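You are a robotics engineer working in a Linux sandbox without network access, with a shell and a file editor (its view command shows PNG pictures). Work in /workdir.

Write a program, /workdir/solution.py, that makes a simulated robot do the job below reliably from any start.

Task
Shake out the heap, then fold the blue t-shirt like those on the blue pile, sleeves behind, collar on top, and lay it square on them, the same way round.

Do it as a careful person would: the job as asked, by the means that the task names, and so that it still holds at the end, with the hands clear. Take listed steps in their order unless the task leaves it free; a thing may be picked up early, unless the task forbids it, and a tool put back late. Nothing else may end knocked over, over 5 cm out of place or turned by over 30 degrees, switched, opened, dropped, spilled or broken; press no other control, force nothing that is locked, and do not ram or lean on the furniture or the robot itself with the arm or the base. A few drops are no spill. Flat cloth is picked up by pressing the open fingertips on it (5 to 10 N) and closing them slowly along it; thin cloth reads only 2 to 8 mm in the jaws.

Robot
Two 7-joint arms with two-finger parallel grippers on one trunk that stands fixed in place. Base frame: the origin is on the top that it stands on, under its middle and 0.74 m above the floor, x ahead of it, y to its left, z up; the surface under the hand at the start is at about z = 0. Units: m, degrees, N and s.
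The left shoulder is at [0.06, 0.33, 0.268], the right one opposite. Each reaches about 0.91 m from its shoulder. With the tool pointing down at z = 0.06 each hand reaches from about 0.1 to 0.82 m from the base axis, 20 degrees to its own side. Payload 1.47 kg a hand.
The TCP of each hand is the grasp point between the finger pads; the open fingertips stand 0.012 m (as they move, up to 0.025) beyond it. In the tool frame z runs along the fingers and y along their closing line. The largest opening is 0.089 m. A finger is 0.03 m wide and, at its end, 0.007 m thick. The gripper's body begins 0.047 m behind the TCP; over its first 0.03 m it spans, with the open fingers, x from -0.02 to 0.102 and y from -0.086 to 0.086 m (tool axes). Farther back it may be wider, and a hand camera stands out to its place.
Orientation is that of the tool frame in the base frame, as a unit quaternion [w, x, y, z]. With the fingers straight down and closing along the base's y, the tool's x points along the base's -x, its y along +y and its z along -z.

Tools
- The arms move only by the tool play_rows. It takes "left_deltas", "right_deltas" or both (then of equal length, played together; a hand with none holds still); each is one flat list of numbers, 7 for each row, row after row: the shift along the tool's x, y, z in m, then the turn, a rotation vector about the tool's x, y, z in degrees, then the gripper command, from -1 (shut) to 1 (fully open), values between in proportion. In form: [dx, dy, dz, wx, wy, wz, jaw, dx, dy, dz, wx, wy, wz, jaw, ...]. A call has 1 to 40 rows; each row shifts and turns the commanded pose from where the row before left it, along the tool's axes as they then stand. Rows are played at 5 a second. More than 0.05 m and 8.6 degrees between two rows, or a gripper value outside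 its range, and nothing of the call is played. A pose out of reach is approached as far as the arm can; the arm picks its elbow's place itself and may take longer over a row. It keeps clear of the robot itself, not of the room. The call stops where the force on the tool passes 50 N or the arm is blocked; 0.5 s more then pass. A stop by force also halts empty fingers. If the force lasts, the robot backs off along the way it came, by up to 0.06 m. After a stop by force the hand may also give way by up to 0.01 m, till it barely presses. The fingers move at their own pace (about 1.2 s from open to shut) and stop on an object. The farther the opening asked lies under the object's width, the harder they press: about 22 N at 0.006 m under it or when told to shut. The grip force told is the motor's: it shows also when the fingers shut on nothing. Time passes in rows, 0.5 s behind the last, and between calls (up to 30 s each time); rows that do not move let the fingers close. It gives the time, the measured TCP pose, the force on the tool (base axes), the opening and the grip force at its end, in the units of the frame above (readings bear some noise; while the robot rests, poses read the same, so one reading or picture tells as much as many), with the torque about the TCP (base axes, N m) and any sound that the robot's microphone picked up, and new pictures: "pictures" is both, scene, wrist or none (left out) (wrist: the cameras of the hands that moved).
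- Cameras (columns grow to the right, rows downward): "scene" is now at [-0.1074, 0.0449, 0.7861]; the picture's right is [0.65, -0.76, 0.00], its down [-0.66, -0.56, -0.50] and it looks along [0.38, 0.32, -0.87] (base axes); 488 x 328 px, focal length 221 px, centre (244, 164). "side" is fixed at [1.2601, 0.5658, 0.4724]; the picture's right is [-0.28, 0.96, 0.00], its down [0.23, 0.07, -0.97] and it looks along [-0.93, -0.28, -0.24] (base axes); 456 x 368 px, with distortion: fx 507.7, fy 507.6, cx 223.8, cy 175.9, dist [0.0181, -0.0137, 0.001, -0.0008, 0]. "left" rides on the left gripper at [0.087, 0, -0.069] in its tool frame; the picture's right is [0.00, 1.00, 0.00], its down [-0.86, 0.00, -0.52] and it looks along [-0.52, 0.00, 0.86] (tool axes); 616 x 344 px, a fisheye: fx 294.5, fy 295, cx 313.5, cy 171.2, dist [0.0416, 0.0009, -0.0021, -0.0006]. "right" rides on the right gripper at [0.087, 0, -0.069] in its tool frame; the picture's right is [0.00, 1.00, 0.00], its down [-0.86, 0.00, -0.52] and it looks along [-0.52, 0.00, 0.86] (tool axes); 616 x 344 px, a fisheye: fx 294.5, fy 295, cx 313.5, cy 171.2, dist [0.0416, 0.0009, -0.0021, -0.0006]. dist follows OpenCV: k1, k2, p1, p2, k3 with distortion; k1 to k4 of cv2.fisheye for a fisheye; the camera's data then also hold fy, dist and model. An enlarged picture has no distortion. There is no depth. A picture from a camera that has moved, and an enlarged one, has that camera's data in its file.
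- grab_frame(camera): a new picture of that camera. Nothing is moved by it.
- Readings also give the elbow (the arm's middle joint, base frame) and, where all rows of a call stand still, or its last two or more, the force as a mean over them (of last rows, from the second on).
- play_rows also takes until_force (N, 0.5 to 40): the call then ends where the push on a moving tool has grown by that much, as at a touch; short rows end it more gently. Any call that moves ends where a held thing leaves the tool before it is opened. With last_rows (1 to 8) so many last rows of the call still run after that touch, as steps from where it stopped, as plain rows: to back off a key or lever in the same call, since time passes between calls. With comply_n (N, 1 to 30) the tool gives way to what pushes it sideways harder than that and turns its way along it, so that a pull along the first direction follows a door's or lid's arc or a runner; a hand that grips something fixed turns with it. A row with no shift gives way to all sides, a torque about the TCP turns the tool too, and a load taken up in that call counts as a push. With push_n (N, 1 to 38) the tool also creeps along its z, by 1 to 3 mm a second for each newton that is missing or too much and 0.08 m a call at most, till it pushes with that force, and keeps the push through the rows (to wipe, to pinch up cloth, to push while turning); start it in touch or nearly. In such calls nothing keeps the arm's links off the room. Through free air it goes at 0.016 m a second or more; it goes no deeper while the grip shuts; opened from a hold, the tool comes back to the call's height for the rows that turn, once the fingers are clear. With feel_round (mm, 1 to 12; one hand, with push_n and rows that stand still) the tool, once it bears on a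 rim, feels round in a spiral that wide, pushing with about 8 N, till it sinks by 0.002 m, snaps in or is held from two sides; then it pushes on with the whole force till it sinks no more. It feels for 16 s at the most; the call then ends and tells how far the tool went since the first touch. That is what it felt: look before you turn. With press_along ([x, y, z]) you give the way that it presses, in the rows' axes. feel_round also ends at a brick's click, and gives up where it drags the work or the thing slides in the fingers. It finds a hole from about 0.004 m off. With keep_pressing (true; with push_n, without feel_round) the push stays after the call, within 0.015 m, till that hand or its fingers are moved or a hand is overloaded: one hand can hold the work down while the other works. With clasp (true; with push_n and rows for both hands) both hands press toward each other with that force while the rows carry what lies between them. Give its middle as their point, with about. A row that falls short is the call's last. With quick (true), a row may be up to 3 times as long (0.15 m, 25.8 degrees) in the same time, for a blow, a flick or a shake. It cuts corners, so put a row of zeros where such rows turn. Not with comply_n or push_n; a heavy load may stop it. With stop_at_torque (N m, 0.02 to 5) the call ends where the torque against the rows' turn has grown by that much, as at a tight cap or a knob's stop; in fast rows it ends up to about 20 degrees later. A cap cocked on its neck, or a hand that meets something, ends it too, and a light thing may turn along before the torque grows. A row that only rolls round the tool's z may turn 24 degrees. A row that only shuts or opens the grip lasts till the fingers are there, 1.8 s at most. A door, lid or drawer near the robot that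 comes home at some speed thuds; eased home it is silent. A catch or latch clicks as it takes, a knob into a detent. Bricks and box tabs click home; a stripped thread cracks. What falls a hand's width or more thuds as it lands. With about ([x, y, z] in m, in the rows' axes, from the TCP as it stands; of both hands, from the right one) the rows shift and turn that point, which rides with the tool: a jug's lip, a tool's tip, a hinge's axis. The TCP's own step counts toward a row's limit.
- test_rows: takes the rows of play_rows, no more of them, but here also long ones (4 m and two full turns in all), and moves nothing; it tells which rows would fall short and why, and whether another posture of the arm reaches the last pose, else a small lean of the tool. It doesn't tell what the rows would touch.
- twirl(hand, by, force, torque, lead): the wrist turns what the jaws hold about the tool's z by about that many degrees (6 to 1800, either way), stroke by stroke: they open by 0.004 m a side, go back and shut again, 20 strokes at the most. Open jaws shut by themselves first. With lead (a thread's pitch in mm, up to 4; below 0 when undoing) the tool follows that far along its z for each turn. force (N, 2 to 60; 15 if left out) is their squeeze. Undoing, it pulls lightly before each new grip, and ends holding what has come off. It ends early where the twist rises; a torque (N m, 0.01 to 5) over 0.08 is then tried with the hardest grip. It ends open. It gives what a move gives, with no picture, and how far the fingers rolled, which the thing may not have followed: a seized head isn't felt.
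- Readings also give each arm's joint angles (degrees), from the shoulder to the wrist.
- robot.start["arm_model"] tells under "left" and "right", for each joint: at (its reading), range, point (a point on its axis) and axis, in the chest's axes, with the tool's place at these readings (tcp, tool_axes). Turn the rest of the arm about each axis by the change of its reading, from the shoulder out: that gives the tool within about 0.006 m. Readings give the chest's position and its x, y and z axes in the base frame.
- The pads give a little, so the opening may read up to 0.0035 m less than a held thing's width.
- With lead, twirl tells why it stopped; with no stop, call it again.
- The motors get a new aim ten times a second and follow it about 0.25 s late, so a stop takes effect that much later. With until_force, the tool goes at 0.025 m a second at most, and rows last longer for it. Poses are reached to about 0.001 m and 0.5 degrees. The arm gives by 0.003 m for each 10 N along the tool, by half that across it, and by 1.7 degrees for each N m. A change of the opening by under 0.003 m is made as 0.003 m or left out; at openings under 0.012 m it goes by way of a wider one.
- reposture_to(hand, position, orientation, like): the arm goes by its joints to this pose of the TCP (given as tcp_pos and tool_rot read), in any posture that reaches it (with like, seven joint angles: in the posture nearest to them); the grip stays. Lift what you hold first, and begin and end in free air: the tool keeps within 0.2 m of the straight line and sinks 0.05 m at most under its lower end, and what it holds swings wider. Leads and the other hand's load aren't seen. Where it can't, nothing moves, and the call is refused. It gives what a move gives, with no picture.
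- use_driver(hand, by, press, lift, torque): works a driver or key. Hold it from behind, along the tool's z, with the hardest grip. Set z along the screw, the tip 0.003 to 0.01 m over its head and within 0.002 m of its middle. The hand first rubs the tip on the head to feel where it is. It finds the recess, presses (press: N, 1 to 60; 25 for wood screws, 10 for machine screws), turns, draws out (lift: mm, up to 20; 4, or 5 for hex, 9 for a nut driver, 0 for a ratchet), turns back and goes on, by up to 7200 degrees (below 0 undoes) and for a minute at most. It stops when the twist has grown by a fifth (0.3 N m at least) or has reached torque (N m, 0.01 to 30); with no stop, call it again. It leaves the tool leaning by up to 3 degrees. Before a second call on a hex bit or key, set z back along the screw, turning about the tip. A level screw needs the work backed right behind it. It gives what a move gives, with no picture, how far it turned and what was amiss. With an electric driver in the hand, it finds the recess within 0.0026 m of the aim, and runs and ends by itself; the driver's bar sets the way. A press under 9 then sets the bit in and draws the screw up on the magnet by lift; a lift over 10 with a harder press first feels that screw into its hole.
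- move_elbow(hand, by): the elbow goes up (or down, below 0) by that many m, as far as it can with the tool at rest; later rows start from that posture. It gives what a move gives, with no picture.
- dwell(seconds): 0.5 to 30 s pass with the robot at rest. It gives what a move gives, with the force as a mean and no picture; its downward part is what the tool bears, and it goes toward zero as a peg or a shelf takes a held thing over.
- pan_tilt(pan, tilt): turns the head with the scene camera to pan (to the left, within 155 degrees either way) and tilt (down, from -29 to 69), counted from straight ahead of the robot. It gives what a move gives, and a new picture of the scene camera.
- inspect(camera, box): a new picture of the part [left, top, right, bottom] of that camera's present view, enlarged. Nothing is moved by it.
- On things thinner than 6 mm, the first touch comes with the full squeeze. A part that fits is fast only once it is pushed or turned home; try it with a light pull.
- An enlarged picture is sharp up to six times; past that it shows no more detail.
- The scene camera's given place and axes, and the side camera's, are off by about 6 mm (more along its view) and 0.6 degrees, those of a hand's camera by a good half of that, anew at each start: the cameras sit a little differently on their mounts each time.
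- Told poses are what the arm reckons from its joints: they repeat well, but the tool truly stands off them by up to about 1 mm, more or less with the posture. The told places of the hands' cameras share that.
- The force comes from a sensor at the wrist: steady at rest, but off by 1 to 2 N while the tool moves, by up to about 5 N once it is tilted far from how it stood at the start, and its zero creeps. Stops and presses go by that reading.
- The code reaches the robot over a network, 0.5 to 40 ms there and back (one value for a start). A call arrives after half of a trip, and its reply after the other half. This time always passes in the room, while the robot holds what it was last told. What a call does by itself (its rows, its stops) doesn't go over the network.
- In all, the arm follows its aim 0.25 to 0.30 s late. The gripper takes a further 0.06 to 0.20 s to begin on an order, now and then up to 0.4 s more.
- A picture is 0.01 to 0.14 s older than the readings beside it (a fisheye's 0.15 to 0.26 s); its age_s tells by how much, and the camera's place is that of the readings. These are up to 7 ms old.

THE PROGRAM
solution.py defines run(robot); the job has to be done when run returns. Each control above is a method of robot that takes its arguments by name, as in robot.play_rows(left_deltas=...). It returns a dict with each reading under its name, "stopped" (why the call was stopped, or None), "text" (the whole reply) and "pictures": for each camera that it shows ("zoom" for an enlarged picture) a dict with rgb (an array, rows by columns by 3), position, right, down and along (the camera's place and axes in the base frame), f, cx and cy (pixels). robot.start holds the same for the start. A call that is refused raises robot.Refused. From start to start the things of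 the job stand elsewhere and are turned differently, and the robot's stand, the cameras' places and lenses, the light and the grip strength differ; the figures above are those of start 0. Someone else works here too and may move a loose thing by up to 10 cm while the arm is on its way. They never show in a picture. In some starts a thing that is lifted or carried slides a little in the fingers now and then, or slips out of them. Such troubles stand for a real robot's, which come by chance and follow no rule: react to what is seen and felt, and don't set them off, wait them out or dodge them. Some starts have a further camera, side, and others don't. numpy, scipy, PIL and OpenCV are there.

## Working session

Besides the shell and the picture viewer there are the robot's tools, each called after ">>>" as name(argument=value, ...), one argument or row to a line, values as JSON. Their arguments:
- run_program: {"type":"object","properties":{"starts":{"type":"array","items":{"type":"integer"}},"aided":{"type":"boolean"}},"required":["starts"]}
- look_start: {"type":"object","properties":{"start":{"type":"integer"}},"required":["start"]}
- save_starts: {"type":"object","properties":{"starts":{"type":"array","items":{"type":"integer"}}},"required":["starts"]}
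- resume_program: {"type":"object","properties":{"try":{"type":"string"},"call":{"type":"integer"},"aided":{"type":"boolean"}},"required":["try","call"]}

Start 0 reads:
time: 0.0
left_tcp_pos: [0.353, 0.5321, 0.3708]
left_tool_rot: [0.0, -0.001, 1.0, -0.001]
left_force: [0.0, 0.0, 0.0]
left_torque: [0.0, 0.0, 0.0]
left_grip_width: 0.0888
left_grasp_force: 0.1
left_joint angles: [-56.0, -24.2, 16.3, 115.9, 6.7, 87.4, 138.7]
left_elbow: [0.0309, 0.26, 0.556]
right_tcp_pos: [0.3891, 0.0473, 0.3626]
right_tool_rot: [0.001, 0.0, 1.0, 0.0]
right_force: [0.0, 0.0, 0.0]
right_torque: [0.0, 0.0, 0.0]
right_grip_width: 0.0888
right_grasp_force: 0.0
right_joint angles: [43.8, 4.9, 5.5, 89.1, -0.5, 86.0, -130.7]
right_elbow: [0.1121, -0.2731, 0.5561]
chest position: [-0.0, 0.0001, 0.2679]
chest axes: [[1.0, 0.0004, 0.0], [-0.0004, 1.0, 0.0], [0.0, 0.0, 1.0]]
head pan, tilt: [40.5, 60.3]
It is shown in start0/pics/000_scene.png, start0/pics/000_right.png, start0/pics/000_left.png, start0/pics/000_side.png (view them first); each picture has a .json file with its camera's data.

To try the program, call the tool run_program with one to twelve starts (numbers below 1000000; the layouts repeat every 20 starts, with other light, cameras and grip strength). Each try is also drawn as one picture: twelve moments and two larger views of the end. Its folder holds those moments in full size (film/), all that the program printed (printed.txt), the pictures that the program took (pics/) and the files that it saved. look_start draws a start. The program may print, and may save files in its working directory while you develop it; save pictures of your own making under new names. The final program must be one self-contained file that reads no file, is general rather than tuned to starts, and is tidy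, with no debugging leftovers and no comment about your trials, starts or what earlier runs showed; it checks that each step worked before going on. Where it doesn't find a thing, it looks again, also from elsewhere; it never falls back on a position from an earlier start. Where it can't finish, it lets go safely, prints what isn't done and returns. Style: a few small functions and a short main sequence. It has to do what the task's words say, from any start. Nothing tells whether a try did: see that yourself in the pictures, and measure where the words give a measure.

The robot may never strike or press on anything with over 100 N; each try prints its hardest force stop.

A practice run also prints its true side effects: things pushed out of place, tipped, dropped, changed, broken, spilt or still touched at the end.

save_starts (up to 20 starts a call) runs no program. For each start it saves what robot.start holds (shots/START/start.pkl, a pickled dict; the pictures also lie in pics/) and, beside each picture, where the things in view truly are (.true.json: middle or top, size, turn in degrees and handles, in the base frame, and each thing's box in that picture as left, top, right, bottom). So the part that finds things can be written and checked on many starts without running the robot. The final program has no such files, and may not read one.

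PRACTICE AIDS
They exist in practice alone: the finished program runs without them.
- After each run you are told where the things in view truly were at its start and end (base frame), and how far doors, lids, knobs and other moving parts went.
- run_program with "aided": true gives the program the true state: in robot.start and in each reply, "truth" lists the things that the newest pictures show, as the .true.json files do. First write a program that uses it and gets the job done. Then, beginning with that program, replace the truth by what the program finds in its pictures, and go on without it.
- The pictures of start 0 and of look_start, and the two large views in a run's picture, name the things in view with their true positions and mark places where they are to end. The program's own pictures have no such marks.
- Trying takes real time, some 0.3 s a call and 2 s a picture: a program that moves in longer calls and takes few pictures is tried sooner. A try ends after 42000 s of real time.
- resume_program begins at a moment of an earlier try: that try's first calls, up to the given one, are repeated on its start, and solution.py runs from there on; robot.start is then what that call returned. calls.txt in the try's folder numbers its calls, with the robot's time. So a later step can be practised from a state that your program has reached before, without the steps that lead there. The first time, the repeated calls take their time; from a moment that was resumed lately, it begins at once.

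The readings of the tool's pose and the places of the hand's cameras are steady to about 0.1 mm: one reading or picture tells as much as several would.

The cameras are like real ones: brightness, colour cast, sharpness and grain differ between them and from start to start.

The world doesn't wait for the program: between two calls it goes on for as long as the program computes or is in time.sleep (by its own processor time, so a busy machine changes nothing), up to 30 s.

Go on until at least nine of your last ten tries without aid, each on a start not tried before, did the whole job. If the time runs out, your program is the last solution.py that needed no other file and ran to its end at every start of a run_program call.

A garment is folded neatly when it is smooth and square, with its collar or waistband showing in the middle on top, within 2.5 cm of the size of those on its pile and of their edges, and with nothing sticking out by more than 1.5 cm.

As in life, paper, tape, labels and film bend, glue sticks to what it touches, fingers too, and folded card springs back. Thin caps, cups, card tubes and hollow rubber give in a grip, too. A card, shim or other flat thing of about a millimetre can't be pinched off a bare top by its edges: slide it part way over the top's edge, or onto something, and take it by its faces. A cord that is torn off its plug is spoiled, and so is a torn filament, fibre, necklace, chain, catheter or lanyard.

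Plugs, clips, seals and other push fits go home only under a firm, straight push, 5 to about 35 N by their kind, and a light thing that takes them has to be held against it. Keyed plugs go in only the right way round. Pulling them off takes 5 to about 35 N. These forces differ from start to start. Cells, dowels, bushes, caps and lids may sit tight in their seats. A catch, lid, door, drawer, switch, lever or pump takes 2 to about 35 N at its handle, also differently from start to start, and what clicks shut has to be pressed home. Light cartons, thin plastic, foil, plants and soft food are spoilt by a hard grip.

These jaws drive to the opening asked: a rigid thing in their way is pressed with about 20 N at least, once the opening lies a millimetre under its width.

```bash
cd /workdir; ls -laR . | head -50; nproc; free -g; python3 -c "import cv2, numpy, scipy; print(cv2.__version__, numpy.__version__, scipy.__version__)"; cat start0/pics/*.json
```

```text
.:
total 16
drwxr-xr-x  4 agent agent 4096 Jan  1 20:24 .
drwxr-xr-x 22 root  root  4096 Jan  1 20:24 ..
drwxr-xr-x  2 agent agent 4096 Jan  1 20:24 pics
drwxr-xr-x  3 agent agent 4096 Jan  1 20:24 start0

./pics:
total 8
drwxr-xr-x 2 agent agent 4096 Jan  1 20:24 .
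drwxr-xr-x 4 agent agent 4096 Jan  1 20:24 ..

./start0:
total 12
drwxr-xr-x 3 agent agent 4096 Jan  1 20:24 .
drwxr-xr-x 4 agent agent 4096 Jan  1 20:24 ..
drwxr-xr-x 2 agent agent 4096 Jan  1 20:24 pics

./start0/pics:
total 960
drwxr-xr-x 2 agent agent   4096 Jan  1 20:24 .
drwxr-xr-x 3 agent agent   4096 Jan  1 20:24 ..
-rw-r--r-- 1 agent agent    268 Jan  1  1970 000_left.json
-rw-r--r-- 1 agent agent 266035 Jan  1  1970 000_left.png
-rw-r--r-- 1 agent agent    273 Jan  1  1970 000_right.json
-rw-r--r-- 1 agent agent 232197 Jan  1  1970 000_right.png
-rw-r--r-- 1 agent agent    195 Jan  1  1970 000_scene.json
-rw-r--r-- 1 agent agent 229009 Jan  1  1970 000_scene.png
-rw-r--r-- 1 agent agent    274 Jan  1  1970 000_side.json
-rw-r--r-- 1 agent agent 228602 Jan  1  1970 000_side.png
2
               total        used        free      shared  buff/cache   available
Mem:               3           0           3           0           0           3
Swap:              0           0           0
4.12.0 2.3.5 1.16.1
{"position": [0.2676, 0.5328, 0.441], "right": [0.0004, 1.0, -0.0014], "down": [0.856, 0.0004, 0.517], "along": [0.517, -0.0014, -0.856], "f": 294.5, "cx": 313.5, "cy": 171.2, "fy": 295.0, "dist": [0.0416, 0.0009, -0.0021, -0.0006], "model": "fisheye", "age_s": 0.238}{"position": [0.3044, 0.0456, 0.4326], "right": [0.0016, 1.0, 0.0004], "down": [0.8555, -0.0016, 0.5179], "along": [0.5179, -0.0005, -0.8555], "f": 294.5, "cx": 313.5, "cy": 171.2, "fy": 295.0, "dist": [0.0416, 0.0009, -0.0021, -0.0006], "model": "fisheye", "age_s": 0.206}{"position": [-0.1074, 0.0449, 0.7861], "right": [0.65, -0.76, 0.0], "down": [-0.6601, -0.5645, -0.4955], "along": [0.3766, 0.3221, -0.8686], "f": 220.6, "cx": 244.0, "cy": 164.0, "age_s": 0.017}{"position": [1.2601, 0.5658, 0.4724],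 "right": [-0.2836, 0.959, 0.0], "down": [0.2266, 0.067, -0.9717], "along": [-0.9318, -0.2755, -0.2363], "f": 507.7, "cx": 223.8, "cy": 175.9, "fy": 507.6, "dist": [0.0181, -0.0137, 0.001, -0.0008, 0], "model": "radial", "age_s": 0.015}
```

View /workdir/start0/pics/000_scene.png

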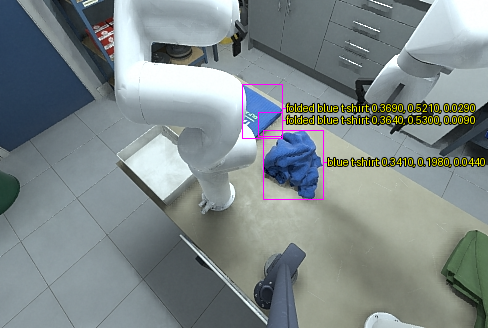

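View /workdir/start0/pics/000_right.png

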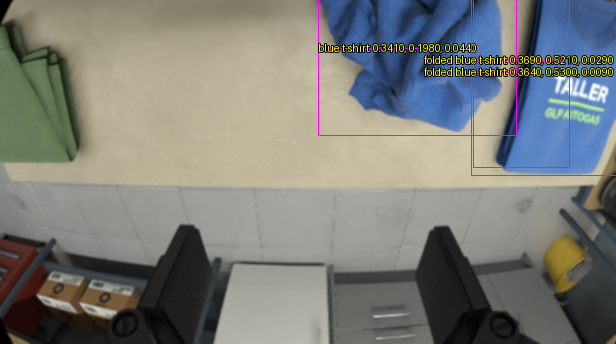

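View /workdir/start0/pics/000_left.png

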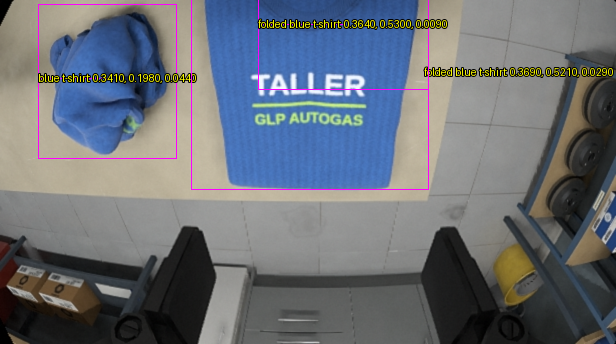

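View /workdir/start0/pics/000_side.png

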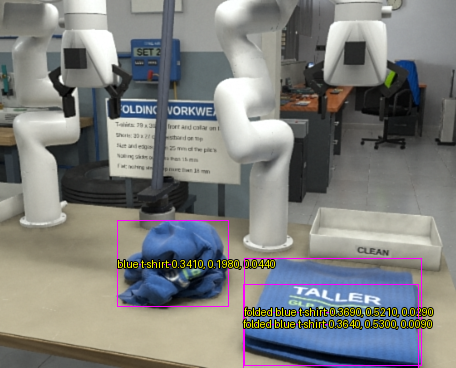

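>>> save_starts(
  starts=[0,1,2,3,4,5,6,7,8,9,10,11,12,13,14,15,16,17,18,19],
)

```text
shots/0: start.pkl, pics/000_scene.true.json, pics/000_right.true.json, pics/000_left.true.json, pics/000_side.true.json
shots/1: start.pkl, pics/000_scene.true.json, pics/000_right.true.json, pics/000_left.true.json, pics/000_side.true.json
shots/2: start.pkl, pics/000_scene.true.json, pics/000_right.true.json, pics/000_left.true.json, pics/000_side.true.json
shots/3: start.pkl, pics/000_scene.true.json, pics/000_right.true.json, pics/000_left.true.json, pics/000_side.true.json
shots/4: start.pkl, pics/000_scene.true.json, pics/000_right.true.json, pics/000_left.true.json, pics/000_side.true.json
shots/5: start.pkl, pics/000_scene.true.json, pics/000_right.true.json, pics/000_left.true.json, pics/000_side.true.json
shots/6: start.pkl, pics/000_scene.true.json, pics/000_right.true.json, pics/000_left.true.json, pics/000_side.true.json
shots/7: start.pkl, pics/000_scene.true.json, pics/000_right.true.json, pics/000_left.true.json, pics/000_side.true.json
shots/8: start.pkl, pics/000_scene.true.json, pics/000_right.true.json, pics/000_left.true.json, pics/000_side.true.json
shots/9: start.pkl, pics/000_scene.true.json, pics/000_right.true.json, pics/000_left.true.json, pics/000_side.true.json
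shots/10: start.pkl, pics/000_scene.true.json, pics/000_right.true.json, pics/000_left.true.json, pics/000_side.true.json
shots/11: start.pkl, pics/000_scene.true.json, pics/000_right.true.json, pics/000_left.true.json, pics/000_side.true.json
shots/12: start.pkl, pics/000_scene.true.json, pics/000_right.true.json, pics/000_left.true.json, pics/000_side.true.json
shots/13: start.pkl, pics/000_scene.true.json, pics/000_right.true.json, pics/000_left.true.json, pics/000_side.true.json
shots/14: start.pkl, pics/000_scene.true.json, pics/000_right.true.json, pics/000_left.true.json, pics/000_side.true.json
shots/15: start.pkl, pics/000_scene.true.json, pics/000_right.true.json, pics/000_left.true.json, pics/000_side.true.json
shots/16: start.pkl, pics/000_scene.true.json, pics/000_right.true.json, pics/000_left.true.json, pics/000_side.true.json
shots/17: start.pkl, pics/000_scene.true.json, pics/000_right.true.json, pics/000_left.true.json, pics/000_side.true.json
shots/18: start.pkl, pics/000_scene.true.json, pics/000_right.true.json, pics/000_left.true.json, pics/000_side.true.json
shots/19: start.pkl, pics/000_scene.true.json, pics/000_right.true.json, pics/000_left.true.json, pics/000_side.true.json
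```

```bash
cd /workdir; ls shots/0 shots/0/pics; cat shots/0/pics/000_scene.true.json; echo; python3 -c "
import pickle
s=pickle.load(open('shots/0/start.pkl','rb'))
for k,v in s.items():
    if k=='pictures':
        for c,p in v.items(): print(c,{a:(b if a!='rgb' else b.shape) for a,b in p.items()})
    else: print(k,':',v)
"
```

```text
shots/0:
pics
start.pkl

shots/0/pics:
000_left.json
000_left.png
000_left.true.json
000_right.json
000_right.png
000_right.true.json
000_scene.json
000_scene.png
000_scene.true.json
000_side.json
000_side.png
000_side.true.json
{"time_s": 0.0, "things": [{"name": "blue t-shirt", "centre": [0.341, 0.198, 0.044], "corners": [[0.252, 0.269, 0.003], [0.276, 0.053, 0.007], [0.45, 0.126, 0.01], [0.405, 0.273, 0.061]], "top_z": 0.144, "own_corners": [[0.248, 0.19, 0.004], [0.352, 0.216, 0.002], [0.261, 0.073, 0.012], [0.273, 0.257, 0.001]], "lies_open": 0.12, "neck": [0.451, 0.166, 0.005], "box": [263, 130, 323, 199]}, {"name": "folded blue t-shirt", "centre": [0.369, 0.521, 0.029], "size": [0.286, 0.372, 0.02], "yaw": 89.0, "tilt": 0, "foot_top_z": [0.02, 0.039], "box": [242, 84, 282, 138]}, {"name": "folded blue t-shirt", "centre": [0.364, 0.53, 0.009], "size": [0.286, 0.372, 0.02], "yaw": 87.0, "tilt": 0, "foot_top_z": [-0.004, 0.022], "box": [258, 112, 282, 136]}]}
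stopped : None
text : time: 0.0
left_tcp_pos: [0.353, 0.5321, 0.3708]
left_tool_rot: [0.0, -0.001, 1.0, -0.001]
left_force: [0.0, 0.0, 0.0]
left_torque: [0.0, 0.0, 0.0]
left_grip_width: 0.0888
left_grasp_force: 0.1
left_joint angles: [-56.0, -24.2, 16.3, 115.9, 6.7, 87.4, 138.7]
left_elbow: [0.0309, 0.26, 0.556]
right_tcp_pos: [0.3891, 0.0473, 0.3626]
right_tool_rot: [0.001, 0.0, 1.0, 0.0]
right_force: [0.0, 0.0, 0.0]
right_torque: [0.0, 0.0, 0.0]
right_grip_width: 0.0888
right_grasp_force: 0.0
right_joint angles: [43.8, 4.9, 5.5, 89.1, -0.5, 86.0, -130.7]
right_elbow: [0.1121, -0.2731, 0.5561]
chest position: [-0.0, 0.0001, 0.2679]
chest axes: [[1.0, 0.0004, 0.0], [-0.0004, 1.0, 0.0], [0.0, 0.0, 1.0]]
head pan, tilt: [40.5, 60.3]
time : 0.0
left_tcp_pos : [0.353, 0.5321, 0.3708]
left_tool_rot : [0.0, -0.001, 1.0, -0.001]
left_force : [0.0, 0.0, 0.0]
left_torque : [0.0, 0.0, 0.0]
left_grip_width : 0.0888
left_grasp_force : 0.1
left_joint angles : [-56.0, -24.2, 16.3, 115.9, 6.7, 87.4, 138.7]
left_elbow : [0.0309, 0.26, 0.556]
right_tcp_pos : [0.3891, 0.0473, 0.3626]
right_tool_rot : [0.001, 0.0, 1.0, 0.0]
right_force : [0.0, 0.0, 0.0]
right_torque : [0.0, 0.0, 0.0]
right_grip_width : 0.0888
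right_grasp_force : 0.0
right_joint angles : [43.8, 4.9, 5.5, 89.1, -0.5, 86.0, -130.7]
right_elbow : [0.1121, -0.2731, 0.5561]
chest position : [-0.0, 0.0001, 0.2679]
chest axes : [[1.0, 0.0004, 0.0], [-0.0004, 1.0, 0.0], [0.0, 0.0, 1.0]]
head pan, tilt : [40.5, 60.3]
scene {'position': array([-0.1074,  0.0449,  0.7861]), 'right': array([ 0.65, -0.76,  0.  ]), 'down': array([-0.6601, -0.5645, -0.4955]), 'along': array([ 0.3766,  0.3221, -0.8686]), 'f': 220.6, 'cx': 244.0, 'cy': 164.0, 'age_s': 0.017, 'rgb': (328, 488, 3)}
right {'position': array([0.3044, 0.0456, 0.4326]), 'right': array([1.6e-03, 1.0e+00, 4.0e-04]), 'down': array([ 0.8555, -0.0016,  0.5179]), 'along': array([ 5.179e-01, -5.000e-04, -8.555e-01]), 'f': 294.5, 'cx': 313.5, 'cy': 171.2, 'fy': 295.0, 'dist': array([ 0.0416,  0.0009, -0.0021, -0.0006]), 'model': 'fisheye', 'age_s': 0.206, 'rgb': (344, 616, 3)}
left {'position': array([0.2676, 0.5328, 0.441 ]), 'right': array([ 4.0e-04,  1.0e+00, -1.4e-03]), 'down': array([8.56e-01, 4.00e-04, 5.17e-01]), 'along': array([ 0.517 , -0.0014, -0.856 ]), 'f': 294.5, 'cx': 313.5, 'cy': 171.2, 'fy': 295.0, 'dist': array([ 0.0416,  0.0009, -0.0021, -0.0006]), 'model': 'fisheye', 'age_s': 0.238, 'rgb': (344, 616, 3)}
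side {'position': array([1.2601, 0.5658, 0.4724]), 'right': array([-0.2836,  0.959 ,  0.    ]), 'down': array([ 0.2266,  0.067 , -0.9717]), 'along': array([-0.9318, -0.2755, -0.2363]), 'f': 507.7, 'cx': 223.8, 'cy': 175.9, 'fy': 507.6, 'dist': array([ 0.0181, -0.0137,  0.001 , -0.0008,  0.    ]), 'model': 'radial', 'age_s': 0.015, 'rgb': (368, 456, 3)}
arm_model : {'left': {'at': [-55.98, -24.21, 16.3, 115.93, 6.68, 87.45, 138.68], 'range': [[-175.0, 175.0], [-116.0, 118.0], [-175.0, 175.0], [-3.0, 181.0], [-175.0, 175.0], [-95.0, 178.0], [-175.0, 175.0]], 'point': [[0.06, 0.33, 0.0], [0.06, 0.33, 0.0], [-0.0072, 0.2304, 0.2673], [0.0307, 0.2603, 0.2879], [0.296, 0.4819, 0.3495], [0.296, 0.4819, 0.3495], [0.3531, 0.532, 0.2525]], 'axis': [[0.0, 0.0, -1.0], [-0.8289, 0.5594, 0.0], [0.2294, 0.3399, -0.912], [-0.6524, 0.7491, 0.1151], [-0.7499, -0.66, 0.0447], [-0.6607, 0.7506, -0.0012], [-0.0006, 0.001, 1.0]], 'slides': [False, False, False, False, False, False, False], 'tcp': [0.3532, 0.5318, 0.1027], 'tool_axes': [[-1.0, -0.0006, -0.0006], [-0.0006, 1.0, -0.001], [0.0006, -0.001, -1.0]]}, 'right': {'at': [43.75, 4.89, 5.49, 89.06, -0.5, 86.0, -130.72], 'range': [[-175.0, 175.0], [-116.0, 118.0], [-175.0, 175.0], [-3.0, 181.0], [-175.0, 175.0], [-95.0, 178.0], [-175.0, 175.0]], 'point': [[0.06, -0.33, 0.0], [0.06, -0.33, 0.0], [0.0781, -0.3127, 0.292], [0.1122, -0.2731, 0.2875], [0.3392, -0.0106, 0.3414], [0.3392, -0.0106, 0.3414], [0.3889, 0.047, 0.2445]], 'axis': [[0.0, 0.0, 1.0], [-0.6915, 0.7224, 0.0], [0.0616, 0.059, 0.9964], [-0.7572, 0.6532, 0.0082], [0.6512, 0.7558, -0.0685], [-0.7576, 0.6527, -0.0006], [0.0012, 0.0006, -1.0]], 'slides': [False, False, False, False, False, False, False], 'tcp': [0.3891, 0.0471, 0.0947], 'tool_axes': [[-1.0, 0.0005, -0.0012], [0.0005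, 1.0, 0.0006], [0.0012, 0.0006, -1.0]]}}
```

```bash
cd /workdir; python3 -c "
import json,glob,pickle
for i in range(20):
    s=pickle.load(open(f'shots/{i}/start.pkl','rb'))
    print('---',i,list(s['pictures']), s['left_tcp_pos'],s['right_tcp_pos'],s['head pan, tilt'], s['chest position'])
    seen={}
    for f in sorted(glob.glob(f'shots/{i}/pics/*.true.json')):
        d=json.load(open(f))
        d=d if isinstance(d,list) else d.get('things',d)
        for t in d:
            t=dict(t); t.pop('box',None)
            seen[json.dumps(t)]=1
    for k in seen: print('   ',k)
"
```

```text
--- 0 ['scene', 'right', 'left', 'side'] [0.353, 0.5321, 0.3708] [0.3891, 0.0473, 0.3626] [40.5, 60.3] [-0.0, 0.0001, 0.2679]
    {"name": "blue t-shirt", "centre": [0.341, 0.198, 0.044], "corners": [[0.252, 0.269, 0.003], [0.276, 0.053, 0.007], [0.45, 0.126, 0.01], [0.405, 0.273, 0.061]], "top_z": 0.144, "own_corners": [[0.248, 0.19, 0.004], [0.352, 0.216, 0.002], [0.261, 0.073, 0.012], [0.273, 0.257, 0.001]], "lies_open": 0.12, "neck": [0.451, 0.166, 0.005]}
    {"name": "folded blue t-shirt", "centre": [0.369, 0.521, 0.029], "size": [0.286, 0.372, 0.02], "yaw": 89.0, "tilt": 0, "foot_top_z": [0.02, 0.039]}
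    {"name": "folded blue t-shirt", "centre": [0.364, 0.53, 0.009], "size": [0.286, 0.372, 0.02], "yaw": 87.0, "tilt": 0, "foot_top_z": [-0.004, 0.022]}
--- 1 ['scene', 'right', 'left', 'side'] [0.3868, 0.4751, 0.2906] [0.4625, 0.0298, 0.298] [37.7, 52.0] [0.0001, -0.0001, 0.2679]
    {"name": "blue t-shirt", "centre": [0.342, 0.198, 0.044], "corners": [[0.252, 0.268, 0.003], [0.276, 0.053, 0.007], [0.45, 0.126, 0.01], [0.405, 0.273, 0.061]], "top_z": 0.144, "own_corners": [[0.248, 0.19, 0.004], [0.352, 0.216, 0.002], [0.261, 0.073, 0.012], [0.273, 0.257, 0.001]], "lies_open": 0.12, "neck": [0.451, 0.166, 0.005]}
    {"name": "folded blue t-shirt", "centre": [0.371, 0.526, 0.029], "size": [0.286, 0.372, 0.02], "yaw": 97.0, "tilt": 0, "foot_top_z": [0.02, 0.039]}
    {"name": "folded blue t-shirt", "centre": [0.366, 0.526, 0.009], "size": [0.286, 0.372, 0.02], "yaw": 95.0, "tilt": 0, "foot_top_z": [-0.004, 0.022]}
--- 2 ['scene', 'right', 'left', 'side'] [0.3393, 0.4119, 0.369] [0.3898, 0.0415, 0.3044] [20.7, 56.9] [-0.0003, -0.0, 0.2681]
    {"name": "blue t-shirt", "centre": [0.358, 0.177, 0.054], "corners": [[0.273, 0.1, 0.113], [0.434, 0.063, 0.022], [0.44, 0.266, 0.03], [0.346, 0.286, 0.014]], "top_z": 0.166, "own_corners": [[0.44, 0.138, 0.002], [0.415, 0.156, 0.002], [0.446, 0.225, 0.026], [0.435, 0.218, 0.001]], "lies_open": 0.1, "neck": [0.328, 0.187, 0.087]}
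    {"name": "folded blue t-shirt", "centre": [0.353, 0.535, 0.029], "size": [0.286, 0.372, 0.02], "yaw": 89.0, "tilt": 0, "foot_top_z": [0.02, 0.039]}
    {"name": "folded blue t-shirt", "centre": [0.348, 0.545, 0.009], "size": [0.286, 0.372, 0.02], "yaw": 86.0, "tilt": 0, "foot_top_z": [-0.004, 0.022]}
--- 3 ['scene', 'right', 'left', 'side'] [0.3719, 0.4332, 0.3139] [0.4627, 0.012, 0.2874] [19.9, 57.1] [0.0001, -0.0002, 0.2682]
    {"name": "blue t-shirt", "centre": [0.358, 0.152, 0.044], "corners": [[0.25, 0.224, 0.01], [0.295, 0.077, 0.061], [0.448, 0.082, 0.003], [0.424, 0.297, 0.007]], "top_z": 0.144, "own_corners": [[0.452, 0.16, 0.003], [0.348, 0.134, 0.002], [0.439, 0.278, 0.012], [0.427, 0.093, 0.001]], "lies_open": 0.12, "neck": [0.249, 0.184, 0.005]}
    {"name": "folded blue t-shirt", "centre": [0.351, 0.543, 0.029], "size": [0.286, 0.372, 0.02], "yaw": 92.0, "tilt": 0, "foot_top_z": [0.02, 0.039]}
    {"name": "folded blue t-shirt", "centre": [0.345, 0.549, 0.009], "size": [0.286, 0.372, 0.02], "yaw": 90.0, "tilt": 0, "foot_top_z": [-0.004, 0.022]}
--- 4 ['scene', 'right', 'left', 'side'] [0.3677, 0.4965, 0.3259] [0.386, 0.0686, 0.3582] [13.9, 58.3] [-0.0, 0.0001, 0.2681]
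    {"name": "blue t-shirt", "centre": [0.358, 0.177, 0.054], "corners": [[0.273, 0.1, 0.113], [0.434, 0.063, 0.022], [0.44, 0.266, 0.03], [0.346, 0.286, 0.014]], "top_z": 0.166, "own_corners": [[0.44, 0.138, 0.002], [0.415, 0.156, 0.002], [0.446, 0.225, 0.026], [0.435, 0.218, 0.001]], "lies_open": 0.1, "neck": [0.328, 0.187, 0.087]}
    {"name": "folded blue t-shirt", "centre": [0.36, 0.517, 0.029], "size": [0.286, 0.372, 0.02], "yaw": 92.0, "tilt": 0, "foot_top_z": [0.02, 0.039]}
    {"name": "folded blue t-shirt", "centre": [0.354, 0.523, 0.009], "size": [0.286, 0.372, 0.02], "yaw": 90.0, "tilt": 0, "foot_top_z": [-0.004, 0.022]}
--- 5 ['scene', 'right', 'left', 'side'] [0.4166, 0.4861, 0.2896] [0.3906, 0.0304, 0.353] [13.5, 59.0] [0.0001, 0.0001, 0.2681]
    {"name": "blue t-shirt", "centre": [0.358, 0.153, 0.044], "corners": [[0.249, 0.224, 0.01], [0.295, 0.077, 0.061], [0.448, 0.082, 0.003], [0.424, 0.297, 0.007]], "top_z": 0.144, "own_corners": [[0.452, 0.16, 0.003], [0.348, 0.134, 0.002], [0.439, 0.278, 0.012], [0.427, 0.093, 0.001]], "lies_open": 0.12, "neck": [0.249, 0.184, 0.005]}
    {"name": "folded blue t-shirt", "centre": [0.371, 0.505, 0.029], "size": [0.286, 0.372, 0.02], "yaw": 90.0, "tilt": 0, "foot_top_z": [0.02, 0.039]}
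    {"name": "folded blue t-shirt", "centre": [0.365, 0.514, 0.009], "size": [0.286, 0.372, 0.02], "yaw": 88.0, "tilt": 0, "foot_top_z": [-0.004, 0.022]}
--- 6 ['scene', 'right', 'left', 'side'] [0.3252, 0.4663, 0.3852] [0.391, 0.0229, 0.3831] [11.1, 59.4] [0.0002, -0.0001, 0.268]
    {"name": "blue t-shirt", "centre": [0.358, 0.177, 0.054], "corners": [[0.273, 0.1, 0.113], [0.434, 0.063, 0.022], [0.44, 0.266, 0.03], [0.346, 0.286, 0.014]], "top_z": 0.166, "own_corners": [[0.44, 0.138, 0.002], [0.415, 0.156, 0.002], [0.446, 0.225, 0.026], [0.435, 0.218, 0.001]], "lies_open": 0.1, "neck": [0.328, 0.187, 0.087]}
    {"name": "folded blue t-shirt", "centre": [0.354, 0.493, 0.029], "size": [0.286, 0.372, 0.02], "yaw": 91.0, "tilt": 0, "foot_top_z": [0.02, 0.039]}
    {"name": "folded blue t-shirt", "centre": [0.348, 0.5, 0.009], "size": [0.286, 0.372, 0.02], "yaw": 89.0, "tilt": 0, "foot_top_z": [-0.004, 0.022]}
--- 7 ['scene', 'right', 'left', 'side'] [0.3657, 0.526, 0.3099] [0.4547, 0.0855, 0.2979] [14.9, 57.2] [-0.0001, 0.0002, 0.2682]
    {"name": "blue t-shirt", "centre": [0.342, 0.173, 0.054], "corners": [[0.26, 0.084, 0.029], [0.354, 0.064, 0.014], [0.427, 0.25, 0.113], [0.266, 0.287, 0.022]], "top_z": 0.166, "own_corners": [[0.26, 0.212, 0.002], [0.285, 0.195, 0.002], [0.254, 0.125, 0.026], [0.265, 0.132, 0.001]], "lies_open": 0.1, "neck": [0.372, 0.164, 0.087]}
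    {"name": "folded blue t-shirt", "centre": [0.361, 0.526, 0.029], "size": [0.286, 0.372, 0.02], "yaw": 92.0, "tilt": 0, "foot_top_z": [0.02, 0.039]}
    {"name": "folded blue t-shirt", "centre": [0.354, 0.533, 0.009], "size": [0.286, 0.372, 0.02], "yaw": 89.0, "tilt": 0, "foot_top_z": [-0.004, 0.022]}
--- 8 ['scene', 'right', 'left', 'side'] [0.3602, 0.5133, 0.3856] [0.3907, 0.0294, 0.325] [10.2, 59.1] [-0.0001, 0.0, 0.2679]
    {"name": "blue t-shirt", "centre": [0.358, 0.177, 0.054], "corners": [[0.273, 0.1, 0.113], [0.434, 0.063, 0.022], [0.44, 0.266, 0.03], [0.346, 0.286, 0.014]], "top_z": 0.166, "own_corners": [[0.44, 0.138, 0.002], [0.415, 0.156, 0.002], [0.446, 0.225, 0.026], [0.435, 0.218, 0.001]], "lies_open": 0.1, "neck": [0.328, 0.187, 0.087]}
    {"name": "folded blue t-shirt", "centre": [0.382, 0.528, 0.029], "size": [0.286, 0.372, 0.02], "yaw": 91.0, "tilt": 0, "foot_top_z": [0.02, 0.039]}
    {"name": "folded blue t-shirt", "centre": [0.376, 0.535, 0.009], "size": [0.286, 0.372, 0.02], "yaw": 88.0, "tilt": 0, "foot_top_z": [-0.004, 0.022]}
--- 9 ['scene', 'right', 'left', 'side'] [0.3972, 0.4767, 0.3158] [0.389, 0.0434, 0.2866] [17.9, 57.5] [-0.0001, 0.0002, 0.2678]
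    {"name": "blue t-shirt", "centre": [0.358, 0.153, 0.044], "corners": [[0.249, 0.224, 0.01], [0.295, 0.077, 0.061], [0.448, 0.082, 0.003], [0.424, 0.297, 0.007]], "top_z": 0.144, "own_corners": [[0.452, 0.16, 0.003], [0.348, 0.134, 0.002], [0.439, 0.278, 0.012], [0.427, 0.093, 0.001]], "lies_open": 0.12, "neck": [0.249, 0.184, 0.005]}
    {"name": "folded blue t-shirt", "centre": [0.365, 0.506, 0.029], "size": [0.286, 0.372, 0.02], "yaw": 88.0, "tilt": 0, "foot_top_z": [0.02, 0.039]}
    {"name": "folded blue t-shirt", "centre": [0.36, 0.517, 0.009], "size": [0.286, 0.372, 0.02], "yaw": 86.0, "tilt": 0, "foot_top_z": [-0.004, 0.022]}
--- 10 ['scene', 'right', 'left', 'side'] [0.4113, 0.4649, 0.3225] [0.4624, 0.018, 0.3119] [43.9, 53.9] [0.0001, -0.0, 0.2678]
    {"name": "blue t-shirt", "centre": [0.342, 0.198, 0.044], "corners": [[0.252, 0.268, 0.003], [0.276, 0.053, 0.007], [0.45, 0.126, 0.01], [0.405, 0.273, 0.061]], "top_z": 0.144, "own_corners": [[0.248, 0.19, 0.004], [0.352, 0.216, 0.002], [0.261, 0.073, 0.012], [0.273, 0.257, 0.001]], "lies_open": 0.12, "neck": [0.451, 0.166, 0.005]}
    {"name": "folded blue t-shirt", "centre": [0.353, 0.53, 0.029], "size": [0.286, 0.372, 0.02], "yaw": 92.0, "tilt": 0, "foot_top_z": [0.02, 0.039]}
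    {"name": "folded blue t-shirt", "centre": [0.346, 0.537, 0.009], "size": [0.286, 0.372, 0.02], "yaw": 89.0, "tilt": 0, "foot_top_z": [-0.004, 0.022]}
--- 11 ['scene', 'right', 'left', 'side'] [0.3522, 0.5354, 0.3668] [0.3179, 0.0385, 0.3805] [16.6, 57.7] [-0.0001, 0.0, 0.2679]
    {"name": "blue t-shirt", "centre": [0.358, 0.152, 0.044], "corners": [[0.25, 0.224, 0.01], [0.295, 0.077, 0.061], [0.448, 0.082, 0.003], [0.424, 0.297, 0.007]], "top_z": 0.144, "own_corners": [[0.452, 0.16, 0.003], [0.348, 0.134, 0.002], [0.439, 0.278, 0.012], [0.427, 0.093, 0.001]], "lies_open": 0.12, "neck": [0.249, 0.184, 0.005]}
    {"name": "folded blue t-shirt", "centre": [0.367, 0.502, 0.029], "size": [0.286, 0.372, 0.02], "yaw": 94.0, "tilt": 0, "foot_top_z": [0.02, 0.039]}
    {"name": "folded blue t-shirt", "centre": [0.362, 0.507, 0.009], "size": [0.286, 0.372, 0.02], "yaw": 91.0, "tilt": 0, "foot_top_z": [-0.004, 0.022]}
--- 12 ['scene', 'right', 'left', 'side'] [0.4229, 0.482, 0.2831] [0.3187, 0.0342, 0.3837] [17.0, 57.6] [0.0001, -0.0, 0.268]
    {"name": "blue t-shirt", "centre": [0.341, 0.198, 0.044], "corners": [[0.252, 0.269, 0.003], [0.276, 0.053, 0.007], [0.45, 0.126, 0.01], [0.405, 0.273, 0.061]], "top_z": 0.144, "own_corners": [[0.248, 0.19, 0.004], [0.352, 0.216, 0.002], [0.261, 0.073, 0.012], [0.273, 0.257, 0.001]], "lies_open": 0.12, "neck": [0.451, 0.166, 0.005]}
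    {"name": "folded blue t-shirt", "centre": [0.376, 0.542, 0.029], "size": [0.286, 0.372, 0.02], "yaw": 92.0, "tilt": 0, "foot_top_z": [0.02, 0.039]}
    {"name": "folded blue t-shirt", "centre": [0.37, 0.549, 0.009], "size": [0.286, 0.372, 0.02], "yaw": 89.0, "tilt": 0, "foot_top_z": [-0.004, 0.022]}
--- 13 ['scene', 'right', 'left', 'side'] [0.4387, 0.4668, 0.2801] [0.4626, 0.0216, 0.3064] [19.1, 56.9] [0.0, -0.0002, 0.268]
    {"name": "blue t-shirt", "centre": [0.358, 0.152, 0.044], "corners": [[0.25, 0.224, 0.01], [0.295, 0.077, 0.061], [0.448, 0.082, 0.003], [0.424, 0.297, 0.007]], "top_z": 0.144, "own_corners": [[0.452, 0.16, 0.003], [0.348, 0.134, 0.002], [0.439, 0.278, 0.012], [0.427, 0.093, 0.001]], "lies_open": 0.12, "neck": [0.249, 0.184, 0.005]}
    {"name": "folded blue t-shirt", "centre": [0.374, 0.507, 0.029], "size": [0.286, 0.372, 0.02], "yaw": 95.0, "tilt": 0, "foot_top_z": [0.02, 0.039]}
    {"name": "folded blue t-shirt", "centre": [0.369, 0.51, 0.009], "size": [0.286, 0.372, 0.02], "yaw": 92.0, "tilt": 0, "foot_top_z": [-0.004, 0.022]}
--- 14 ['scene', 'right', 'left', 'side'] [0.3046, 0.4716, 0.3848] [0.4626, 0.0174, 0.3119] [16.3, 57.7] [0.0001, -0.0, 0.268]
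    {"name": "blue t-shirt", "centre": [0.358, 0.177, 0.054], "corners": [[0.273, 0.1, 0.113], [0.434, 0.063, 0.022], [0.44, 0.266, 0.03], [0.346, 0.286, 0.014]], "top_z": 0.166, "own_corners": [[0.44, 0.138, 0.002], [0.415, 0.155, 0.002], [0.446, 0.225, 0.026], [0.435, 0.218, 0.001]], "lies_open": 0.1, "neck": [0.328, 0.186, 0.087]}
    {"name": "folded blue t-shirt", "centre": [0.378, 0.507, 0.029], "size": [0.286, 0.372, 0.02], "yaw": 94.0, "tilt": 0, "foot_top_z": [0.02, 0.039]}
    {"name": "folded blue t-shirt", "centre": [0.373, 0.511, 0.009], "size": [0.286, 0.372, 0.02], "yaw": 91.0, "tilt": 0, "foot_top_z": [-0.004, 0.022]}
--- 15 ['scene', 'right', 'left', 'side'] [0.4335, 0.472, 0.2916] [0.462, 0.0264, 0.3518] [26.8, 58.4] [0.0, 0.0001, 0.2681]
    {"name": "blue t-shirt", "centre": [0.358, 0.177, 0.054], "corners": [[0.273, 0.1, 0.113], [0.434, 0.063, 0.022], [0.44, 0.266, 0.03], [0.346, 0.286, 0.014]], "top_z": 0.166, "own_corners": [[0.44, 0.138, 0.002], [0.415, 0.155, 0.002], [0.446, 0.225, 0.026], [0.435, 0.218, 0.001]], "lies_open": 0.1, "neck": [0.328, 0.186, 0.087]}
    {"name": "folded blue t-shirt", "centre": [0.385, 0.504, 0.029], "size": [0.286, 0.372, 0.02], "yaw": 91.0, "tilt": 0, "foot_top_z": [0.02, 0.039]}
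    {"name": "folded blue t-shirt", "centre": [0.379, 0.512, 0.009], "size": [0.286, 0.372, 0.02], "yaw": 88.0, "tilt": 0, "foot_top_z": [-0.004, 0.022]}
--- 16 ['scene', 'right', 'left', 'side'] [0.4466, 0.4847, 0.2898] [0.39, 0.0352, 0.3106] [21.5, 56.4] [0.0001, 0.0001, 0.2678]
    {"name": "blue t-shirt", "centre": [0.358, 0.177, 0.054], "corners": [[0.273, 0.1, 0.113], [0.434, 0.063, 0.022], [0.44, 0.266, 0.03], [0.346, 0.286, 0.014]], "top_z": 0.166, "own_corners": [[0.44, 0.138, 0.002], [0.415, 0.156, 0.002], [0.446, 0.225, 0.026], [0.435, 0.218, 0.001]], "lies_open": 0.1, "neck": [0.328, 0.187, 0.087]}
    {"name": "folded blue t-shirt", "centre": [0.373, 0.493, 0.029], "size": [0.286, 0.372, 0.02], "yaw": 87.0, "tilt": 0, "foot_top_z": [0.02, 0.039]}
    {"name": "folded blue t-shirt", "centre": [0.368, 0.505, 0.009], "size": [0.286, 0.372, 0.02], "yaw": 85.0, "tilt": 0, "foot_top_z": [-0.004, 0.022]}
--- 17 ['scene', 'right', 'left', 'side'] [0.3835, 0.5107, 0.3822] [0.3904, 0.0299, 0.292] [22.7, 57.0] [-0.0001, -0.0, 0.268]
    {"name": "blue t-shirt", "centre": [0.358, 0.177, 0.054], "corners": [[0.273, 0.1, 0.113], [0.434, 0.063, 0.022], [0.44, 0.266, 0.03], [0.346, 0.286, 0.014]], "top_z": 0.166, "own_corners": [[0.44, 0.138, 0.002], [0.415, 0.156, 0.002], [0.446, 0.225, 0.026], [0.435, 0.218, 0.001]], "lies_open": 0.1, "neck": [0.328, 0.187, 0.087]}
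    {"name": "folded blue t-shirt", "centre": [0.365, 0.498, 0.029], "size": [0.286, 0.372, 0.02], "yaw": 91.0, "tilt": 0, "foot_top_z": [0.02, 0.039]}
    {"name": "folded blue t-shirt", "centre": [0.358, 0.505, 0.009], "size": [0.286, 0.372, 0.02], "yaw": 89.0, "tilt": 0, "foot_top_z": [-0.004, 0.022]}
--- 18 ['scene', 'right', 'left', 'side'] [0.3648, 0.5269, 0.3436] [0.4627, 0.0084, 0.3065] [30.5, 54.8] [0.0001, -0.0, 0.2681]
    {"name": "blue t-shirt", "centre": [0.358, 0.177, 0.054], "corners": [[0.273, 0.1, 0.113], [0.434, 0.063, 0.022], [0.44, 0.266, 0.03], [0.346, 0.286, 0.014]], "top_z": 0.166, "own_corners": [[0.44, 0.138, 0.002], [0.415, 0.156, 0.002], [0.446, 0.225, 0.026], [0.435, 0.218, 0.001]], "lies_open": 0.1, "neck": [0.328, 0.187, 0.087]}
    {"name": "folded blue t-shirt", "centre": [0.373, 0.537, 0.029], "size": [0.286, 0.372, 0.02], "yaw": 90.0, "tilt": 0, "foot_top_z": [0.02, 0.039]}
    {"name": "folded blue t-shirt", "centre": [0.367, 0.546, 0.009], "size": [0.286, 0.372, 0.02], "yaw": 87.0, "tilt": 0, "foot_top_z": [-0.004, 0.022]}
--- 19 ['scene', 'right', 'left', 'side'] [0.3324, 0.4171, 0.3701] [0.3842, 0.0748, 0.3617] [26.9, 58.4] [0.0001, 0.0001, 0.268]
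    {"name": "blue t-shirt", "centre": [0.358, 0.152, 0.044], "corners": [[0.25, 0.224, 0.01], [0.295, 0.077, 0.061], [0.448, 0.082, 0.003], [0.424, 0.297, 0.007]], "top_z": 0.144, "own_corners": [[0.452, 0.16, 0.003], [0.348, 0.134, 0.002], [0.439, 0.278, 0.012], [0.427, 0.093, 0.001]], "lies_open": 0.12, "neck": [0.249, 0.184, 0.005]}
    {"name": "folded blue t-shirt", "centre": [0.378, 0.483, 0.029], "size": [0.286, 0.372, 0.02], "yaw": 93.0, "tilt": 0, "foot_top_z": [0.02, 0.039]}
    {"name": "folded blue t-shirt", "centre": [0.373, 0.488, 0.009], "size": [0.286, 0.372, 0.02], "yaw": 90.0, "tilt": 0, "foot_top_z": [-0.004, 0.022]}
```

```bash
cd /workdir; mkdir -p v; python3 -c "
import cv2,numpy as np
for cam in ['scene','side','left']:
    ims=[cv2.imread(f'shots/{i}/pics/000_{cam}.png') for i in range(20)]
    print([im.shape for im in ims][:3])
    ims=[cv2.resize(im,(400,int(400*ims[0].shape[0]/ims[0].shape[1])),interpolation=cv2.INTER_AREA) for im in ims]
    rows=[np.hstack(ims[r*4:r*4+4]) for r in range(5)]
    cv2.imwrite(f'v/all_{cam}.png',np.vstack(rows))
import pickle
for i in range(20):
    s=pickle.load(open(f'shots/{i}/start.pkl','rb'))
    print(i,s['pictures']['scene']['position'],s['pictures']['scene']['f'],s['pictures']['side']['position'],s['pictures']['side']['f'],s['pictures']['left']['f'])
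"
```

```text
[(328, 488, 3), (328, 488, 3), (328, 488, 3)]
[(368, 456, 3), (368, 456, 3), (368, 456, 3)]
[(344, 616, 3), (344, 616, 3), (344, 616, 3)]
0 [-0.1074  0.0449  0.7861] 220.6 [1.2601 0.5658 0.4724] 507.7 294.5
1 [-0.0977  0.0481  0.7968] 202.4 [0.9692 0.4505 0.3933] 481.7 294.5
2 [-0.0905  0.0261  0.7888] 229.8 [0.8288 0.5812 0.3495] 507.7 294.5
3 [-0.0913  0.0249  0.7901] 246.6 [0.8843 0.4861 0.513 ] 506.6 294.5
4 [-0.0905  0.0171  0.7886] 200.8 [1.1658 0.7541 0.464 ] 507.7 294.5
5 [-0.0911  0.0164  0.7877] 230.9 [0.9611 0.1818 0.332 ] 445.1 294.5
6 [-0.091   0.0135  0.7872] 226.8 [0.9319 0.1467 0.4483] 484.6 294.5
7 [-0.0896  0.0187  0.79  ] 203.4 [ 1.0784 -0.4247  0.5339] 507.7 294.5
8 [-0.0904  0.0125  0.7876] 194.3 [0.8762 0.4877 0.523 ] 445.3 294.5
9 [-0.091   0.0223  0.7896] 185.5 [1.2311 0.3612 0.6153] 507.7 294.5
10 [-0.1047  0.0532  0.7943] 185.0 [-0.0415  0.9624  0.3776] 493.4 294.5
11 [-0.0907  0.0207  0.7894] 206.2 [0.8069 0.6489 0.501 ] 507.7 294.5
12 [-0.0907  0.0212  0.7895] 222.2 [ 1.2327 -0.1029  0.523 ] 507.7 294.5
13 [-0.0908  0.0239  0.7903] 235.4 [0.9595 0.3055 0.4734] 446.8 294.5
14 [-0.0906  0.0204  0.7894] 247.6 [0.8489 0.6818 0.4096] 507.7 294.5
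15 [-0.0962  0.0322  0.7884] 195.2 [0.9846 0.4108 0.38  ] 468.3 294.5
16 [-0.0912  0.027   0.7911] 191.5 [0.9604 0.4636 0.3656] 507.7 294.5
17 [-0.0924  0.0282  0.7902] 238.1 [0.9287 0.3646 0.485 ] 433.5 294.5
18 [-0.0949  0.0383  0.793 ] 245.0 [0.979  0.2749 0.5041] 414.0 294.5
19 [-0.0963  0.0324  0.7884] 220.4 [0.8988 0.2812 0.4229] 507.7 294.5
```

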